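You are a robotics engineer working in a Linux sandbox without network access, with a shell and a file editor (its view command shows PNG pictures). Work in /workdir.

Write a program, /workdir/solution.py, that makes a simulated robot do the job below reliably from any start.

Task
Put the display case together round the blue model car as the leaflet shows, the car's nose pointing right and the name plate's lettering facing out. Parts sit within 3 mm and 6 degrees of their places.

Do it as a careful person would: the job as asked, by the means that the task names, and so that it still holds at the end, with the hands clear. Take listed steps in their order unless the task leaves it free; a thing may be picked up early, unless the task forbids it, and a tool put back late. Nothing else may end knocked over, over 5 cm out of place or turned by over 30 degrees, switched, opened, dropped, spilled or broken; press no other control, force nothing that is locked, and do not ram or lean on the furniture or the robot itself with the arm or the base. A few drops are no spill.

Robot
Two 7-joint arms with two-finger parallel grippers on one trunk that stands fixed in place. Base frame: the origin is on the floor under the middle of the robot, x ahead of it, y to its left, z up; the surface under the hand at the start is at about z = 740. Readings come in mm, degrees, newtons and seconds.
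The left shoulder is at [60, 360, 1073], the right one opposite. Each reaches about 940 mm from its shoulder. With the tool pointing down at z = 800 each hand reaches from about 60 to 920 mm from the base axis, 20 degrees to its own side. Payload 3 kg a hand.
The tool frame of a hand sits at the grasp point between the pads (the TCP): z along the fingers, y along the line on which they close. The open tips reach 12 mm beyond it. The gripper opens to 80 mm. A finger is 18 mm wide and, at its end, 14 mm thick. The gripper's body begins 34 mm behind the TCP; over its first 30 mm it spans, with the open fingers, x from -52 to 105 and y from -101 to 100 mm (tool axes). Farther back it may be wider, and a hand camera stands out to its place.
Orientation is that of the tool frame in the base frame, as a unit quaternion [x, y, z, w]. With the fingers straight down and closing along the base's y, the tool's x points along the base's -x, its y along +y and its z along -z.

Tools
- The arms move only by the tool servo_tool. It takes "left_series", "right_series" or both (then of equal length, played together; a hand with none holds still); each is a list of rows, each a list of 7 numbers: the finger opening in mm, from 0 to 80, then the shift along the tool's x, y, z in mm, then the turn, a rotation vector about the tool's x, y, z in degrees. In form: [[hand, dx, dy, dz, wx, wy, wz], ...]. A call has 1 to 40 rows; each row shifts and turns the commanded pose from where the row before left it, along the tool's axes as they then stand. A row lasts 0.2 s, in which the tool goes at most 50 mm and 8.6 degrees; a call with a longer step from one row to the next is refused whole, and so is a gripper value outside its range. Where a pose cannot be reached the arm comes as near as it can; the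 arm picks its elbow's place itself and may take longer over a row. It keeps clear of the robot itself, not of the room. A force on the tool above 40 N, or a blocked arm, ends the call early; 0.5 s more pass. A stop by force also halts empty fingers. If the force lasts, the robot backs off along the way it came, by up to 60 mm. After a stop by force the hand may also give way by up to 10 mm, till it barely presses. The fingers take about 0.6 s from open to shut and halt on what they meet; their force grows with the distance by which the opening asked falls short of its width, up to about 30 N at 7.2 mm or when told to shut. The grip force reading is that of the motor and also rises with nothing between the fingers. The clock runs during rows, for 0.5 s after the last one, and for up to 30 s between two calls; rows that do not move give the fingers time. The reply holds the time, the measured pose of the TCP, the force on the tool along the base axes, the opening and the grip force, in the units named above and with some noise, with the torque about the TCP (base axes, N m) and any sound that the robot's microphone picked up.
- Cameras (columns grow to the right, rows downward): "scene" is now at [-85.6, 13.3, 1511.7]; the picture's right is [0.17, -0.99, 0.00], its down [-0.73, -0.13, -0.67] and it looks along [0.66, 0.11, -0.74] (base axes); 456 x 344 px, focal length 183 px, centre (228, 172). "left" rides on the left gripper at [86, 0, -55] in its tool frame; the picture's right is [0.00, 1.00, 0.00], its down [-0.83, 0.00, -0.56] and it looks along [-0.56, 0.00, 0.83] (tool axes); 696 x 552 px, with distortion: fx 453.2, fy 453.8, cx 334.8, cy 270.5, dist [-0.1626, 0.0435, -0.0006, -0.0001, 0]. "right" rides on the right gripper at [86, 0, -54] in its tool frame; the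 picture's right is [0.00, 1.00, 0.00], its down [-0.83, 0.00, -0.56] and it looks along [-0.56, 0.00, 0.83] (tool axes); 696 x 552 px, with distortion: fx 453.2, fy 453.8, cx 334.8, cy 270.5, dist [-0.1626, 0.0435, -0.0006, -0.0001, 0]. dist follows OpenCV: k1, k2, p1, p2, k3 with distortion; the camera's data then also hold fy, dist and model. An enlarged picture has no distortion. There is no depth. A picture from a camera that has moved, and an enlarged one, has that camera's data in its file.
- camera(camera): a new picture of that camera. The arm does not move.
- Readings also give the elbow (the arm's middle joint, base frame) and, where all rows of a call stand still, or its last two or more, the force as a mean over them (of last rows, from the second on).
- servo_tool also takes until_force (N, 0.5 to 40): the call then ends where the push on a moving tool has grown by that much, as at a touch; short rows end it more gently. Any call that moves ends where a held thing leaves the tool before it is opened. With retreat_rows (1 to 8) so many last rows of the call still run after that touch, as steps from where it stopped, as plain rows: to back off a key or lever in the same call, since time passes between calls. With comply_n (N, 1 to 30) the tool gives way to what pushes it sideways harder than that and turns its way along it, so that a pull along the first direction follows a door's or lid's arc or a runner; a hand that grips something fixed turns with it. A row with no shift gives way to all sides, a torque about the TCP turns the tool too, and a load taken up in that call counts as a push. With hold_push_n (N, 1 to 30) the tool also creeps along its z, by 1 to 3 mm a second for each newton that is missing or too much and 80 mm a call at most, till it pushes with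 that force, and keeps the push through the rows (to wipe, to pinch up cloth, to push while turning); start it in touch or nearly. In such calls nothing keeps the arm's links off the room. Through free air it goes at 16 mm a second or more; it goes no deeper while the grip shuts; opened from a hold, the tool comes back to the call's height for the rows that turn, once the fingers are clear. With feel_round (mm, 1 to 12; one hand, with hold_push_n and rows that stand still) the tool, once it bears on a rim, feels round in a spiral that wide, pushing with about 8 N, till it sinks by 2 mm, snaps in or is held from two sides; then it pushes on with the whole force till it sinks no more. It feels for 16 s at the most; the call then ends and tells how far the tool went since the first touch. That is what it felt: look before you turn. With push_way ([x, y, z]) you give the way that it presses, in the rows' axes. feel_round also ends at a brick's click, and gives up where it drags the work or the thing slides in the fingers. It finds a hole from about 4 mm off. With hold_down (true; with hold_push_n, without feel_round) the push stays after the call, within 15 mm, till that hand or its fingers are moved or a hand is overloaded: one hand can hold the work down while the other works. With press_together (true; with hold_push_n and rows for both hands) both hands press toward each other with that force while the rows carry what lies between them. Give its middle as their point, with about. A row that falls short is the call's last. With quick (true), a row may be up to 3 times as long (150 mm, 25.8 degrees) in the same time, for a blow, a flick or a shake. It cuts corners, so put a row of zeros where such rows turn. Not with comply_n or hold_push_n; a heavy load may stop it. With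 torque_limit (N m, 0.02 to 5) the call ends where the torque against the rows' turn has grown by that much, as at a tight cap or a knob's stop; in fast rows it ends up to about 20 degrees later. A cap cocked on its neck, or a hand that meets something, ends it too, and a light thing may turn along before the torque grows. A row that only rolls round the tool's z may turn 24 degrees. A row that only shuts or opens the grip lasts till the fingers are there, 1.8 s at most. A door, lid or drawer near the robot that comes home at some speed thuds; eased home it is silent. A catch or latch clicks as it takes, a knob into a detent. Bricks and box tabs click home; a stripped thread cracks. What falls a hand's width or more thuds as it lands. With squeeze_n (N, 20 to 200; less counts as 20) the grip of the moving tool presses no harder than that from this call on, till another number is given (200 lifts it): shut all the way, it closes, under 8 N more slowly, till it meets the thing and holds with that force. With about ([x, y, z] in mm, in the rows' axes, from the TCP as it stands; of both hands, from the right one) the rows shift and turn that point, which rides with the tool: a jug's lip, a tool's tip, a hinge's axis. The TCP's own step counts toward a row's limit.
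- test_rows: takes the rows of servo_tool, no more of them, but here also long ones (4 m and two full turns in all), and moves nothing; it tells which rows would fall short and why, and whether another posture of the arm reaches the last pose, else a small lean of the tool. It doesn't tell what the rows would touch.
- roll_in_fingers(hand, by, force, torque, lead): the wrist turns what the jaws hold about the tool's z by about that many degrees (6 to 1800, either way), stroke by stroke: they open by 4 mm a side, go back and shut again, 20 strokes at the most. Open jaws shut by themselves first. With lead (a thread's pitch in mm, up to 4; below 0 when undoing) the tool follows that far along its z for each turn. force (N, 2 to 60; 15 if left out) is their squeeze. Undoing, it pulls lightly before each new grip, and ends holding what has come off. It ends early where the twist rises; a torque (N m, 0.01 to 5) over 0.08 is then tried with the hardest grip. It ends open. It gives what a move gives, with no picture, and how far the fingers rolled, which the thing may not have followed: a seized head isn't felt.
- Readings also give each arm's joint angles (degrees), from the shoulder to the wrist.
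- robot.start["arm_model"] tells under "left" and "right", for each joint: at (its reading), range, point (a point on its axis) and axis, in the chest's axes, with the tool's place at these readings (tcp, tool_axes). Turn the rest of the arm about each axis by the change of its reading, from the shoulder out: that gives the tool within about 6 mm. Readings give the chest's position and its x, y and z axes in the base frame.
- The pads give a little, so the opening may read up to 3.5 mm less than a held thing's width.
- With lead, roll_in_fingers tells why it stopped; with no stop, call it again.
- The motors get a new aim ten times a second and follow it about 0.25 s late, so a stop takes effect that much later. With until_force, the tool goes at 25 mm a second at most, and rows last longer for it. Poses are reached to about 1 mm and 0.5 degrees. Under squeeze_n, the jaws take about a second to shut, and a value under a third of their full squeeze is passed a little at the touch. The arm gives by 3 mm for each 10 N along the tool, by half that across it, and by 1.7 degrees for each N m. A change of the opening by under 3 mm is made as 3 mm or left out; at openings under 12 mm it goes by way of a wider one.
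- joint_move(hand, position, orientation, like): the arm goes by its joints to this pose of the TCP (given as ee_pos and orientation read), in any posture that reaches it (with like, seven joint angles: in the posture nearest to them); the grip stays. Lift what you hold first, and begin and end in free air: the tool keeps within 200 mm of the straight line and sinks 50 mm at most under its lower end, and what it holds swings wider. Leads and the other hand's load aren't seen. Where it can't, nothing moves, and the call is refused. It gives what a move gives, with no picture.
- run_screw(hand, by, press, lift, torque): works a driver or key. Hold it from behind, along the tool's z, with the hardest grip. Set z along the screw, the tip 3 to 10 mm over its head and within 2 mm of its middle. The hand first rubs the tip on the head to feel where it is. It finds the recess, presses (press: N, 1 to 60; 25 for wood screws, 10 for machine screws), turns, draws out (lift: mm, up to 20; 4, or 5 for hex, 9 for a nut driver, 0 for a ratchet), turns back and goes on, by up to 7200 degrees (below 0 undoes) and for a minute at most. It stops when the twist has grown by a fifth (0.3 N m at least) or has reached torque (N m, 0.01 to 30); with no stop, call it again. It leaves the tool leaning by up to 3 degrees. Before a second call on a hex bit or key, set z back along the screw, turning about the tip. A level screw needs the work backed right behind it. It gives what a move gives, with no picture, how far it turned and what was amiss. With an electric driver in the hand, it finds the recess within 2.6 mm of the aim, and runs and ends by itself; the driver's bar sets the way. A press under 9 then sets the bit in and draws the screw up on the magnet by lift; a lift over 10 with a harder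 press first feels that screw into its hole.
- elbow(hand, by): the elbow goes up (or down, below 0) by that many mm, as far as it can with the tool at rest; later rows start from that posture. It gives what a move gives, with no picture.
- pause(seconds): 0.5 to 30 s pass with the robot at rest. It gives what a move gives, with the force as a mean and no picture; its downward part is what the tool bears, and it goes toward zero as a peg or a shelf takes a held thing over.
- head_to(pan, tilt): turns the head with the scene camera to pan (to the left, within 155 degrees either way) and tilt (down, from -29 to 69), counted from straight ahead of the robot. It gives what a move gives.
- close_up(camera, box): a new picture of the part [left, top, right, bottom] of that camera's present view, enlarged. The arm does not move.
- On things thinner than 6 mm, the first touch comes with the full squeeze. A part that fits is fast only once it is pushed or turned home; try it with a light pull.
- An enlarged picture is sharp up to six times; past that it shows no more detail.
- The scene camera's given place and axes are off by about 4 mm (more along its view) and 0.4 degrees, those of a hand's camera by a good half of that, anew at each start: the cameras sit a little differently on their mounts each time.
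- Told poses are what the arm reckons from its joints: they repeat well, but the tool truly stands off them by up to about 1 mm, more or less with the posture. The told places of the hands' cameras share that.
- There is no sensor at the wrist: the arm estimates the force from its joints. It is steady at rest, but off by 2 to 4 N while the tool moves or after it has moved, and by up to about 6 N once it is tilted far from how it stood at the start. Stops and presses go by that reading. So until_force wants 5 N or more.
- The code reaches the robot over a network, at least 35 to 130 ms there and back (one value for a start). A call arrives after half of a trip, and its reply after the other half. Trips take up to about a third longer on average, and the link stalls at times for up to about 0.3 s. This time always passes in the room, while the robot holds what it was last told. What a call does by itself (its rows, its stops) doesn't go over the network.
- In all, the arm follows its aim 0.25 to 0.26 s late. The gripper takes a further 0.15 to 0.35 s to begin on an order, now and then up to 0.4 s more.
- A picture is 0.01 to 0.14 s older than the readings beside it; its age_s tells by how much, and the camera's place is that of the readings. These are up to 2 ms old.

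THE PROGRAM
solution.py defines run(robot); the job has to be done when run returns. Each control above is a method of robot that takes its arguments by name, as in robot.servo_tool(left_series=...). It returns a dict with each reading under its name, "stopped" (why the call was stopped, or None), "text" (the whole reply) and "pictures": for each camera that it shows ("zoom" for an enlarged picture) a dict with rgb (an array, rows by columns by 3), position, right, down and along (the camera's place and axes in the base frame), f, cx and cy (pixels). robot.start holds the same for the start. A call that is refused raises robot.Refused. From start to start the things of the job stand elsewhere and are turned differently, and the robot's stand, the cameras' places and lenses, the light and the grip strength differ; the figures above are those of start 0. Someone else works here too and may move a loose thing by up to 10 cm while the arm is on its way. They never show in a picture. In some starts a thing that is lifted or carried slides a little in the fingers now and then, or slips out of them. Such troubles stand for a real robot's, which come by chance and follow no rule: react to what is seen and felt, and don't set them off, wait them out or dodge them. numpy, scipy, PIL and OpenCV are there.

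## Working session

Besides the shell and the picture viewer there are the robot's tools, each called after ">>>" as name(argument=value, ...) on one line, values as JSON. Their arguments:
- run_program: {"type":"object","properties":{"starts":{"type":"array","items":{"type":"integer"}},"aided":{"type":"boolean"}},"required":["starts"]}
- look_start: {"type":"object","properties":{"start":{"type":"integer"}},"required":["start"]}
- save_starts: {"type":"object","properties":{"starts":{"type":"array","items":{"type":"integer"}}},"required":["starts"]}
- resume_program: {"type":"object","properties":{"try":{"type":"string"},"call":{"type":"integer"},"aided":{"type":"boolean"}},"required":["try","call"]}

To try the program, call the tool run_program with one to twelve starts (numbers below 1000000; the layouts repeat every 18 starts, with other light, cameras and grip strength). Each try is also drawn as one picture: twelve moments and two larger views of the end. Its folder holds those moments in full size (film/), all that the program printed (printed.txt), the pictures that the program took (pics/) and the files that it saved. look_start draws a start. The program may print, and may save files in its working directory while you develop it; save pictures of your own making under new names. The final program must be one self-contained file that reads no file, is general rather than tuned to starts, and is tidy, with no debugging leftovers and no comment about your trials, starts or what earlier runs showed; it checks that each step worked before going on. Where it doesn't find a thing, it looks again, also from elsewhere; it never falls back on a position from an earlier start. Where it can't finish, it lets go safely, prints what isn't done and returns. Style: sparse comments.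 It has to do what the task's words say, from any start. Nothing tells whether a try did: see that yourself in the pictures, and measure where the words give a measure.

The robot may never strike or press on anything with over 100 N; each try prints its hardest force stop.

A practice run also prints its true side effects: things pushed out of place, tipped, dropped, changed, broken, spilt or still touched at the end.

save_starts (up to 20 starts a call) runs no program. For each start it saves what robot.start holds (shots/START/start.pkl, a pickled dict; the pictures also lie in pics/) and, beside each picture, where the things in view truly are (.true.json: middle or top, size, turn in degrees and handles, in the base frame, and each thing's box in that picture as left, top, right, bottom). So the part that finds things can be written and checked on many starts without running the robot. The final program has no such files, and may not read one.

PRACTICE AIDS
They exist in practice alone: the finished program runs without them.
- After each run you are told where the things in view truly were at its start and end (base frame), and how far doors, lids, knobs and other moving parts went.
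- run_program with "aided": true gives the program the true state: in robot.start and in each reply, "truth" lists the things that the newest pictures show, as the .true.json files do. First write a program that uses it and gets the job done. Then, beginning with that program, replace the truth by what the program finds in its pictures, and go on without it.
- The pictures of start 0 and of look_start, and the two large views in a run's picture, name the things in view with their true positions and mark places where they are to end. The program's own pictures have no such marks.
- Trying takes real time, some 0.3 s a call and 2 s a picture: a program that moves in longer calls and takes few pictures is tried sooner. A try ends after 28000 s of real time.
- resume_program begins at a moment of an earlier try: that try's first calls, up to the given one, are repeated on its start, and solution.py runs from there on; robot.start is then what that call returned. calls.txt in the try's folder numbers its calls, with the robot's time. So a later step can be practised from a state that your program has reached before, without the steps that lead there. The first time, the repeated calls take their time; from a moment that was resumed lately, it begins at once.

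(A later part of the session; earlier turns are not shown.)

```bash
cd /workdir && ls && wc -l src/*
```

```text
__pycache__
aid.py
build.sh
dev.py
drop.py
drops.py
e.py
ed.py
ev.py
geo.py
ih.py
k1.py
k2.py
lib.py
mock.py
mont.py
pics
refine.py
runs
sh.py
shots
solution.py
src
start0
t1.py
t10.py
t11.py
t12.py
t13.py
t14.py
t15.py
t16.py
t17.py
t18.py
t19.py
t2.py
t20.py
t21.py
t22.py
t23.py
t24.py
t25.py
t26.py
t27.py
t28.py
t29.py
t3.py
t30.py
t31.py
t32.py
t33.py
t34.py
t35.py
t36.py
t37.py
t4.py
t5.py
t6.py
t7.py
t8.py
t9.py
tab.py
tab2.py
tmp
tr.py
v.py
   252 src/a_core.py
   256 src/b_shapes.py
   185 src/c_vision.py
   253 src/d_search.py
   236 src/e_cell.py
   168 src/f_find.py
   513 src/g_build.py
    70 src/z_dev.py
  1933 total
```

```bash
cd /workdir && cat src/a_core.py src/b_shapes.py
```

```text
"""Assembles the display case: posts, car, long panes, short panes, lid, name plate."""
import collections
import contextlib
import copy
import functools
import heapq
import itertools
import operator

import cv2
import numpy as np
from numpy.linalg import inv
from scipy.spatial.transform import Rotation

# Poses are 4 x 4 matrices in mm. The kit frame lies in the middle of the plinth's top face,
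# x away from the name plate's side and z up.


def pose(x=0.0, y=0.0, z=0.0, yaw=0.0, pitch=0.0, roll=0.0):
    a = np.radians([yaw, pitch, roll])
    (cy, cp, cr), (sy, sp, sr) = np.cos(a), np.sin(a)
    return np.array([[cy * cp, cy * sp * sr - sy * cr, cy * sp * cr + sy * sr, x],
                     [sy * cp, sy * sp * sr + cy * cr, sy * sp * cr - cy * sr, y],
                     [-sp, cp * sr, cp * cr, z], [0, 0, 0, 1]])


def twist(v):
    """Pose from a shift and a rotation vector in degrees."""
    m = np.eye(4)
    m[:3, :3] = cv2.Rodrigues(np.radians(np.asarray(v[3:6], float)))[0]
    m[:3, 3] = v[:3]
    return m


def untwist(m):
    return np.r_[m[:3, 3], Rotation.from_matrix(m[:3, :3]).as_rotvec(degrees=True)]


def apply(m, points):
    return np.asarray(points, float) @ m[:3, :3].T + m[:3, 3]


def shifted(m, v):
    out = m.copy()
    out[:3, 3] += v
    return out


def raised(m, dz):
    return shifted(m, (0, 0, dz))


def at_height(m, z):
    return raised(m, z - m[2, 3])


def apart(a, b):
    """Distance and angle between two poses."""
    d = untwist(inv(a) @ b)
    return np.linalg.norm(d[:3]), np.linalg.norm(d[3:])


def heading(m):
    return np.degrees(np.arctan2(m[1, 0], m[0, 0]))


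def wrapped(angle):
    return (angle + 180) % 360 - 180


def unit(v):
    v = np.asarray(v, float)
    return v / np.maximum(np.linalg.norm(v, axis=-1, keepdims=True), 1e-9)


DOWN = pose(pitch=180)


def tool(x=0.0, y=0.0, z=0.0, yaw=0.0, lean=0.0):
    """Fingers down, camera behind them; a lean points the fingers away from the camera's side."""
    return pose(x, y, z, yaw, -lean) @ DOWN


class Trouble(Exception):
    """A step did not go as planned and has to be looked at again."""


class Failure(Exception):
    """The job cannot go on."""


# ---------------------------------------------------------------- arms


class Linkage:
    """The joints of an arm, to foresee where its elbow goes."""

    def __init__(self, start, name):
        model, chest = start["arm_model"][name], np.array(start["chest position"])
        self.zero, self.axes, self.points = np.array(model["at"]), unit(model["axis"]), np.array(model["point"]) + chest
        self.middle, self.span = np.mean(model["range"], 1), np.ptp(model["range"], axis=1) / 2
        self.tool = pose(*(chest + model["tcp"]))
        self.tool[:3, :3] = np.transpose(model["tool_axes"])

    def state(self, joints):
        """Tool pose, Jacobian and elbow."""
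        m, points, axes = np.eye(4), [], []
        for point, axis, angle in zip(self.points, self.axes, joints - self.zero):
            points.append(apply(m, point)), axes.append(m[:3, :3] @ axis)
            turn = twist(np.r_[point, axis * angle])
            m = m @ shifted(turn, -turn[:3, :3] @ point)
        m = m @ self.tool
        return m, np.c_[np.radians(np.cross(axes, m[:3, 3] - points)), axes].T, points[3]

    def toward(self, joints, place):
        """The least change of the joints that takes the tool to a near place."""
        now, jacobian, _ = self.state(joints)
        miss = untwist(inv(now) @ place).reshape(2, 3) @ now[:3, :3].T
        return joints + np.linalg.lstsq(jacobian, miss.ravel(), rcond=None)[0]

    def swing(self, joints, sign):
        """Postures with the same tool pose, the elbow turned ever farther one way."""
        place, way, postures = self.state(joints)[0], sign * np.eye(7)[2], [joints]
        for _ in range(8):
            free = np.linalg.svd(self.state(postures[-1])[1])[2][-1]
            way = free * np.sign(free @ way)
            postures.append(self.toward(postures[-1] + 16 * way, place))
        return list(itertools.takewhile(lambda q: np.all(abs(q - self.middle) < self.span - 3), postures[1:]))


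class Arm:
    def __init__(self, robot, name):
        self.robot, self.name = robot, name
        self.side = 1 if name == "left" else -1
        self.links = Linkage(robot.start, name)
        self.shoulder = self.links.points[0]
        self.other = self.load = self.held = None
        self.offset = np.eye(4)
        self.read(robot.start)
        self.aim, self.easy, self.grip = self.pose, self.joints, 80.0
        self.eye, self.white = View(robot.start["pictures"][name]), np.ones(3, np.float32)
        self.camera, self.mount = inv(self.pose) @ self.eye.told, np.eye(4)

    def read(self, reply):
        told = pose(*reply[self.name + "_ee_pos"])
        told[:3, :3] = Rotation.from_quat(reply[self.name + "_orientation"]).as_matrix()
        self.pose = self.offset @ told
        self.width, self.elbow = reply[self.name + "_width"], reply[self.name + "_elbow"]
        self.joints = np.array(reply[self.name + "_joint angles"])
        self.force = np.array(reply[self.name + "_ft_force"])
        if self.load:
            self.load.pose = self.pose @ self.held

    def call(self, control, **arguments):
        reply = getattr(self.robot, control)(**arguments)
        for arm in (self, self.other):
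            if arm.name + "_ee_pos" in reply:
                arm.read(reply)
        return reply

    def correct(self, shift):
        """Takes in that the tool is really moved by shift from where it was thought to be."""
        self.offset, self.pose, self.aim = shift @ self.offset, shift @ self.pose, shift @ self.aim

    def body(self, place=None, width=None):
        return Thing(hand_shape(round(self.width if width is None else width)), self.pose if place is None else place)

    def wrist(self, m):
        return m[:3, 3] - 207 * m[:3, 2]

    def split(self, m):
        """A tool pose as position, tilt vector and the yaw that the last joint can reach."""
        axis = np.cross((0, 0, -1), m[:3, 2])
        tilt = unit(axis) * np.degrees(np.arccos(np.clip(-m[2, 2], -1, 1)))
        yaw = heading(twist(np.r_[0, 0, 0, -tilt]) @ m @ DOWN)
        x, y, _ = self.wrist(m) - self.shoulder
        middle = np.degrees(np.arctan2(y, x)) - 45 * self.side + self.wind(m)
        return np.r_[m[:3, 3], tilt, middle + wrapped(yaw - middle)]

    @staticmethod
    def join(v):
        return twist(v[:6]) @ tool(yaw=v[6])

    def wind(self, m):
        """Roughly how far the last joint stands from the middle of its range."""
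        x, y, _ = (unit(self.wrist(m) - self.shoulder) - (0, 0, 0.4)) @ m[:3, :3]
        return wrapped(45 * self.side - np.degrees(np.arctan2(y, -x)))

    def strain(self, m):
        """Above 1 the arm is too stretched, too folded or too wound up to work well."""
        d = self.wrist(m) - self.shoulder
        along = d @ m[:3, 2]
        reach = np.hypot(np.linalg.norm(d - along * m[:3, 2]) - 88, along)
        return max(reach / 700, 230 / max(reach, 1), abs(self.wind(m)) / 160)

    def line(self, start, end, step, turn, eased=False):
        """Poses on the way from start to end, at most step and turn apart."""
        a, b = self.split(start), self.split(end)
        if apart(start, end)[1] < 20:
            b[6] = a[6] + wrapped(b[6] - a[6])
        angle = np.linalg.norm(b[3:6] - a[3:6]) + abs(b[6] - a[6])
        n = int(max(1, np.ceil(np.linalg.norm(b[:3] - a[:3]) / step), np.ceil(angle / turn)))
        pace = np.r_[0.25, 0.75, np.ones(n - 2), 0.75, 0.25] if eased and n > 1 else np.ones(n)
        return [self.join(a + (b - a) * s) for s in np.cumsum(pace) / pace.sum()]

    def way(self, targets, step, turn, eased=False):
        return [m for start, end in chain([self.aim, *targets]) for m in self.line(start, end, step, turn, eased)]

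    def rows(self, targets, step, turn, eased=False):
        way = [self.aim] + self.way(targets, step, turn, eased)
        return [[float(self.grip)] + untwist(inv(a) @ b).tolist() for a, b in chain(way)]

    def reaches(self, targets):
        try:
            reply = self.robot.test_rows(**{self.name + "_series": self.rows(targets, 400, 60)})
        except self.robot.Refused:
            return False
        return "short" not in reply["text"]

    def play(self, rows, **options):
        """Runs rows and keeps track of the commanded pose; returns why they were stopped."""
        for first in range(0, len(rows), 40):
            part = rows[first:first + 40]
            reply = self.call("servo_tool", **{self.name + "_series": part}, **options)
            if reply["stopped"]:
                self.aim = self.pose
                return reply["stopped"]
            for row in part:
                self.aim = self.aim @ twist(row[1:])
        return None

    def move(self, *targets, step=40, turn=7.5, **options):
        stopped = self.play(self.rows(targets, step, turn, step > 8), **options)
        if not stopped:
            off = untwist(inv(self.aim) @ self.pose)
            self.aim = self.aim @ twist(off * (0.35 if np.linalg.norm(off[:3]) < 3 else 1))
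        return stopped

    def jaws(self, width):
        self.grip = float(np.clip(width, 0, 80))
        return self.play([[self.grip, 0, 0, 0, 0, 0, 0]] * 2)

    def take_posture(self, joints, place):
        told = inv(self.offset) @ place
        try:
            reply = self.call("joint_move", hand=self.name, position=told[:3, 3].tolist(), like=joints.tolist(),
                              orientation=Rotation.from_matrix(told[:3, :3]).as_quat().tolist())
        except self.robot.Refused:
            return
        self.aim = self.pose if reply["stopped"] else place
        if reply["stopped"]:
            raise Trouble(f"the {self.name} arm was stopped: {reply['stopped']}")


# ---------------------------------------------------------------- shapes

SIGNS = list(itertools.product((-1, 1), repeat=2))
CORNERS = np.array(list(itertools.product((-1, 1), repeat=3)))


def box(x, y, z):
    """Middle and half sizes of a box; each side is a range or a half size about zero."""
    ends = np.array([(-v, v) if np.isscalar(v) else sorted(v) for v in (x, y, z)], float)
    return np.r_[ends.mean(1), (ends[:, 1] - ends[:, 0]) / 2]


def outline(b, inset=0.0):
    """The edges of a box or a flat rectangle, left short of the corners."""
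    lines = set()
    for axis, signs in itertools.product(range(3), SIGNS):
        if b[3 + axis] > inset:
            start = np.insert(np.delete(b[3:], axis) * signs, axis, 0) + b[:3]
            run = np.eye(3)[axis] * (b[3 + axis] - inset)
            lines.add((tuple(start - run), tuple(start + run)))
    return sorted(lines)


def chain(points):
    return list(zip(points[:-1], points[1:]))


def mirrored(points):
    return chain(np.array(points)) + chain(np.array(points) * (1, -1, 1))


def arc(radius, place, span=180):
    a = np.radians(np.linspace(-span, span, 21))
    return chain(apply(place, radius * np.c_[np.cos(a), np.sin(a), 0 * a]))


def dots(lines, step):
    """Points on the lines, each with its line's direction."""
    out = []
    for a, b in np.array(lines, float):
        n = max(1, round(np.linalg.norm(b - a) / step))
        out += [np.r_[a + (b - a) * (i + 0.5) / n, unit(b - a)] for i in range(n)]
    return np.array(out)


def grid(x, y, z):
    return np.array(list(itertools.product(x, y, z)), float)


class Shape:
    """boxes bound the shape and core hides its own edges; an opaque one hides all behind its boxes.

    turns leave it looking the same, and rough is how far its edges may be off.
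    """

    def __init__(self, boxes, edges=(), core=None, paint=None, rests=(), turns=(np.eye(4),), grips=(), opaque=False,
                 rough=0.15):
        self.boxes = np.array(boxes)
        self.core = self.boxes if core is None else np.array(core).reshape(-1, 6)
        self.cover = self.boxes if opaque else self.core
        self.edges = np.vstack(edges) if len(edges) else None
        self.paint, self.rests, self.turns, self.opaque, self.rough = paint, rests, turns, opaque, rough
        self.grips = sorted(grips, key=lambda grip: grip.cost)
        self.corners = (self.boxes[:, None, :3] + self.boxes[:, None, 3:] * CORNERS).reshape(-1, 3)
        self.radius = np.linalg.norm(self.corners, axis=1).max()
        self.fallen = self

    def skin(self, count):
        """Points spread over the faces of the main box, each with its normal times its share of the area."""
        middle, half = self.boxes[0].reshape(2, 3)
        areas, faces = 4 * half.prod() / half, []
        counts = np.ceil(2 * half / np.sqrt(areas.sum() / count)).astype(int)
        for axis, side in itertools.product(range(3), (-1, 1)):
            spans = [np.linspace(-1, 1, 2 * n + 1)[1::2] for n in counts]
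            spans[axis] = [side]
            points = grid(*spans) * half + middle
            faces.append(np.c_[points, np.tile(np.eye(3)[axis] * side * areas[axis] / len(points), (len(points), 1))])
        return np.vstack(faces)

    def levelled(self, place):
        """The nearest attitudes to that of the place in which the shape can rest on level ground."""
        ups = {tuple(np.round(turn[:3, :3] @ rest[2, :3])) for rest in self.rests for turn in self.turns}
        for up in sorted((place[:3, :3] @ up for up in ups), key=lambda up: -up[2])[:2]:
            if up[2] > 0.5:
                tilt = np.degrees(np.arccos(min(up[2], 1)))
                yield twist(np.r_[0, 0, 0, unit(np.cross(up, (0, 0, 1))) * tilt]) @ shifted(place, -place[:3, 3])


class Thing:
    def __init__(self, shape, place):
        self.shape, self.pose, self.original = shape, place, self

    def at(self, place):
        moved = copy.copy(self)
        moved.pose = place
        return moved

    def model(self, place):
        """The thing at that place, with the edges that show there."""
        moved = self.at(place)
        moved.shape = self.shape if place[2, 2] ** 2 > 0.99 else self.shape.fallen
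        return moved

    def points(self, most=60):
        return apply(self.pose, self.shape.edges[::1 + len(self.shape.edges) // most, :3])

    def heights(self):
        z = apply(self.pose, self.shape.corners)[:, 2]
        return z.min(), z.max()

    def gap(self, other):
        """Clearance between two things, negative where they overlap."""
        m = inv(other.pose) @ self.pose
        far = np.linalg.norm(m[:3, 3]) - self.shape.radius - other.shape.radius
        if far > 40:
            return far
        turned = m[:3, :3].T
        axes = np.vstack([np.eye(3), turned, (turned @ SKEW).reshape(9, 3)])
        axes = unit(axes[np.linalg.norm(axes, axis=1) > 1e-3]).T
        a, b = self.shape.boxes, other.shape.boxes
        between = (apply(m, a[:, :3]) @ axes)[:, None] - b[:, :3] @ axes
        return (abs(between) - (a[:, 3:] @ abs(turned @ axes))[:, None] - b[:, 3:] @ abs(axes)).max(2).min()

    def covers(self, points, slack):
        """Which points lie in the thing or within slack of it."""
        boxes = self.shape.boxes
        return (abs(apply(inv(self.pose), points)[:, None] - boxes[:, :3]) < boxes[:, 3:] + slack).all(2).any(1)

    def pierced(self, starts, rays, boxes):
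        """Where along each ray it first meets one of the boxes."""
        m = inv(self.pose)
        rays = (rays @ m[:3, :3].T)[..., None, :] + 1e-9
        middle = (boxes[:, :3] - apply(m, starts)[..., None, :]) / rays
        half = np.maximum(boxes[:, 3:] - 0.25, 0.01) / abs(rays)
        enter, leave = (middle - half).max(-1), (middle + half).min(-1)
        return np.where((enter < leave) & (enter > 0), enter, np.inf).min(-1, initial=np.inf)


SKEW = np.cross(np.eye(3)[:, None], np.eye(3))
# A grip is the tool's pose in the part's frame. The part turns by skew about the tool's x as the
# fingers shut, and the tips feel up to sink deeper for the ground.
Grip = collections.namedtuple("Grip", "pose width opening cost skew sink", defaults=(0, 0))


@functools.lru_cache(None)
def hand_shape(width):
    w = width / 2
    boxes = [box(20, 101, (-110, -34)), box((-52, -20), 16, (-84, -44)), box((75, 110), 14, (-81, -46)),
             box((20, 80), 14, (-98, -62)), box(46, 46, (-270, -110))]
    for s in (-1, 1):
        boxes += [box(9, (s * w, s * (w + 14)), (-5, 12)), box(10, (s * (w + 2), s * (w + 20)), (-14, -5)),
                  box(11, (s * (w + 4), s * (w + 27)), (-34, -14))]
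    return Shape(boxes)


def post_shape():
    long_edges = [((i * x, j * y, -41), (i * x, j * y, 41)) for i, j in SIGNS for x, y in ((7, 7), (7, 2), (2, 7))]
    ends = [line for z in (-43.3, 43.3) for line in outline(box(3, 3, (z, z)), 0.6)]
    tips = [line for z in (-43.3, 43.3) for i, j in SIGNS
            for line in outline(box((3.2 * i, 5.9 * i), (3.2 * j, 5.9 * j), (z, z)), 0.6)]
    grips = [Grip(tool(0, 0, 27, 0, lean), 14, 26, abs(lean) / 30) for lean in (0, 8, -8, 15, -15, 22, -22, 30, -30)]
    grips += [Grip(tool(-back * side, 0, z, 0, lean * side), 14, opening, lean / 30 + back / 10 + 8 - opening / 3.25)
              for z, leans in ((27, (45, 60, 75, 90, 102, 115, 130)), (3, (60, 75, 90, 115))) for lean in leans for side in (1, -1)
              for back in (0, 6.5, 9.5) for opening in (26, 20)]
    return Shape([box(7, 7, 43.5)], [dots(long_edges, 6), dots(ends, 1.2), dots(tips, 0.8)],
                 [box((2 * i, 7 * i), (2 * j, 7 * j), 41.5) for i, j in SIGNS] + [box(3, 3, 43.3)],
                 {"grey": grid((-4, 4), (-4, 4), (-36, -18, 0, 18, 36))}, [pose(pitch=90), pose()],
                 [pose(yaw=yaw, roll=roll) for roll in (0, 180) for yaw in (0, 90, 180, 270)], grips, True)


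def pane_shape(half):
    strips = [box(half - 1.8, 1.7, (z, z)) for z in (-33.6, 33.8)]
    long_edges = [((-b[3], y, b[2]), (b[3], y, b[2])) for b in strips for y in (-1.7, 1.7)]
    tips = [((i * b[3], -0.9, b[2]), (i * b[3], 0.9, b[2])) for b in strips for i in (-1, 1)]
    places = (0, -24, 24) if half < 60 else (0, -30, 30, -65, 65)
    grips = [Grip(tool(x, 0, 22, 0, lean), 3, 14, abs(lean) / 30 + abs(x) / 25)
             for x in places for lean in (0, 8, -8, 15, -15, 22, -22, 35, -35)]
    grips += [Grip(pose(x, 0, 22, roll=skew) @ tool(lean=lean), 3, 14 + 0.7 * abs(skew), 1.5 + abs(x) / 25 + abs(skew) / 8, -skew)
              for x in places for lean in (0, 22, -22) for skew in (14, -14, 28, -28)]
    grips += [Grip(pose(pitch=90) @ tool(0, 0, half - 8, 0, lean), 3, 16, 4) for lean in (0, 30, -30, 55, -55)]
    grips += [Grip(pose(roll=90 + roll) @ pose(x, pitch=-lean) @ tool(z=back - 0.59 * abs(roll)), 68 - abs(roll) / 6, opening,
                   20 - opening / 5 + abs(abs(x) - 35) / 30 + abs(roll) / 5 + abs(lean) / 15, 0, 6)
              for x in (0, 35, -35, 65, -65, 95, -95) if abs(x) < half for opening in (80, 75) for roll in (0, 8, -8)
              for lean, back in ((0, 13), (25, 8), (-25, 8), (50, 6), (-50, 6))]
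    shape = Shape([box(half, 1.5, 34)], [dots(long_edges, half / 14), dots(tips, 0.4)],
                  [box(half - 1.8, 1.9, (32.4 * s, 33.4 * s)) for s in (-1, 1)],
                  {"cyan": grid(np.linspace(6 - half, half - 6, 10), (0,), (-33.7, 33.7))}, [pose(roll=90), pose()],
                  [pose(), pose(yaw=180), pose(roll=180), pose(pitch=180)], grips)
    shape.fallen = copy.copy(shape)
    ends = [((x, 0, -30), (x, 0, 30)) for x in (-half, half)]
    shape.fallen.edges, shape.fallen.rough = np.vstack([dots(long_edges, half / 10), dots(ends, 3)]), 0.6
    return shape


def car_shape():
    lines = (mirrored([(13.5, 0, 22.8), (13.4, 23, 21.8), (33.3, 28.1, 10.9), (33.3, 0, 11.7)])
             + mirrored([(-21, 0, 24), (-21, 22.6, 23), (-34.8, 23.1, 19.2), (-34.7, 0, 20.3)])
             + mirrored([(13.1, 35.1, 9), (-20.6, 36.6, 11.8), (-20.8, 26.5, 22.5), (13.1, 25.8, 21.8)])
             + mirrored([(93.8, 0, -5.5), (93.6, 22.1, -6.7), (81.5, 32.2, 0.5), (54, 36.1, 9.1), (33.6, 36.2, 9.2)])
             + mirrored([(-94.1, 0, 11.6), (-94.1, 32.3, 9.4), (-80.7, 37.4, 12.5), (-35.6, 38.5, 13.5)]))
    grips = [Grip(tool(2, 0, 12, yaw, lean), 77, 80, abs(lean) / 15 + (yaw == 0))
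             for yaw in (180, 0) for lean in (0, 8, -8, 15, -15)]
    grips += [Grip(pose(-4, 0, 2, roll=roll) @ tool(0, 0, 14, yaw), 44, 70, 5) for roll in (90, -90) for yaw in (0, 180)]
    return Shape([box(94, 41, (-24, 13)), box((-75, 33), 35, (13, 17)), box((-40, 25), 28, (17, 24))],
                 [dots(lines, 3.5), dots(arc(11, pose(49.2, 0, 9, pitch=9), 140), 2)],
                 [box((-85, 30), 32, (-18, 7)), box((30, 80), 28, (-18, -2)), box((-20, 12), 22, (7, 20))],
                 {"blue": np.vstack([grid((-85, -60, 60, 75), (-24, 24), (3,)), grid((-10, 5), (-14, 14), (23,))])},
                 [pose(), pose(roll=90), pose(roll=-90)], grips=grips, opaque=True, rough=0.4)


def lid_shape():
    rim = [box(121.3, (61.5 * s, 65.3 * s), (-16.5, -5.5)) for s in (-1, 1)]
    rim += [box((117.5 * s, 121.3 * s), 65.3, (-16.5, -5.5)) for s in (-1, 1)]
    lines = [line for a, b, z in ((121.3, 65.3, -5.5), (117.5, 61.5, -5.5), (121.3, 65.3, -16.5), (117.5, 61.5, -14))
             for line in outline(box(a, b, (z, z)), 3)]
    grips = [Grip(tool(0, 0, 9.5, yaw, lean), 23.5, 46, abs(lean) / 15 + abs(yaw - 90) / 60)
             for yaw in range(0, 180, 30) for lean in (0, 8, -8, 15, -15)]
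    return Shape([box(121.5, 65.5, (-16.5, -5.5)), box(12, 12, (-5.5, 16.5))],
                 [dots(lines, 9), dots(arc(10, pose(z=16.5)) + arc(12, pose(z=14.4)), 3)], rim + [box(8, 8, (2, 14))],
                 {"gold": grid((-6, 6), (-6, 6), (12,)), "grey": dots(outline(box(119.4, 63.4, (-7, -7))), 40)[:, :3]},
                 [pose()], [pose(), pose(yaw=180)], grips)


def plate_shape():
    grips = [Grip(pose(roll=roll) @ tool(x, 0, back, yaw), 18 if roll % 180 else 12, 32, 1 + abs(x) / 20)
             for roll, back in ((0, 5), (180, 5), (90, 7.5), (-90, 7.5)) for x in (0, -22, 22) for yaw in (0, 180)]
    grips += [Grip(pose(z=up, roll=roll) @ tool(0, 0, back, yaw), 76, 80, 1.5 + (back + up) / 5)
              for roll in np.arange(0, 360, 7.5) for back, up in ((5, 0), (10.5, 0), (7.5, 3), (10, 3)) for yaw in (90, -90)]
    return Shape([box(38, 6, 9)], [dots(outline(box(37.9, 6, 9), 1.2), 2.5)],
                 paint={"gold": grid((-32, -16, 0, 16, 32), (-3, 3), (-5, 5))},
                 rests=[pose(roll=roll) for roll in (0, 90, 180, 270)], grips=grips)


POST, CAR, LID, PLATE = post_shape(), car_shape(), lid_shape(), plate_shape()
PANES = LONG_PANE, SHORT_PANE = pane_shape(106.6), pane_shape(50.6)
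RACKED = POST, LONG_PANE, SHORT_PANE
PLINTH = Shape([box(80, 126, (-22, 0))], [dots(outline(box(80, 126, 0), 3) + outline(box((-35, 55), 100, 0), 3), 4)])

TABLE, BOARD, WALL = -32.0, -22.0, -650.0
TABLE_HEIGHT, ELBOW_ROOM, LEAFLET_SLANT = 740.0, 165.0, 26.6
BOARD_BOX = box((-107, 195), (-370, 350), (TABLE, BOARD))
BENCH = Shape([box((-215, 600), (WALL, 1400), (-72, TABLE)), BOARD_BOX], core=())
HOLDERS = Shape([box((143, 173), (-80, 110), (BOARD, -4))]
                + [box((x - 11, x + 11), (y - 9, y + 9), (BOARD, -4))
                   for xs, ys in (((-37, 105), (-175, -215)), ((112, 180), (145, 185))) for x in xs for y in ys])
STUDS = Shape([box((-70, -66), (24 * s, 28 * s), (0, 8)) for s in (-1, 1)]
              + [box((10 + 26 * i, 10 + 44 * i), (40 * j, 68 * j), (0, 5)) for i, j in SIGNS],
              [dots([((-68, y, 0.5), (-68, y, 5)) for y in (-28, -24, 24, 28)], 0.5)], ())
ROOM = Shape([box(1500, (WALL - 100, WALL), 1500), box((-100, 500), (560, 1200), (TABLE, 25))], core=())
LEAFLET = Shape([box((0, 80), 330, (0, 300))], core=())
PADS = Shape([box(54, 54, 10)], [dots([line for points in (
    [(9.3, 48.9, -3.6), (9.3, 48.9, 8.3)], [(9.3, 41.5, 9.3), (9.3, 52, 9.3)], [(8, 49, -4.6), (-9, 48.9, -4.6)],
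    [(-10, 41.5, -4.6), (-10, 48, -4.6)], [(9.3, 53.75, -3.6), (9.3, 53.75, 7.8)], [(-10, 40.4, -4), (-10, 40.4, 0.4)])
    for line in mirrored(points)], 0.7)], ())
```

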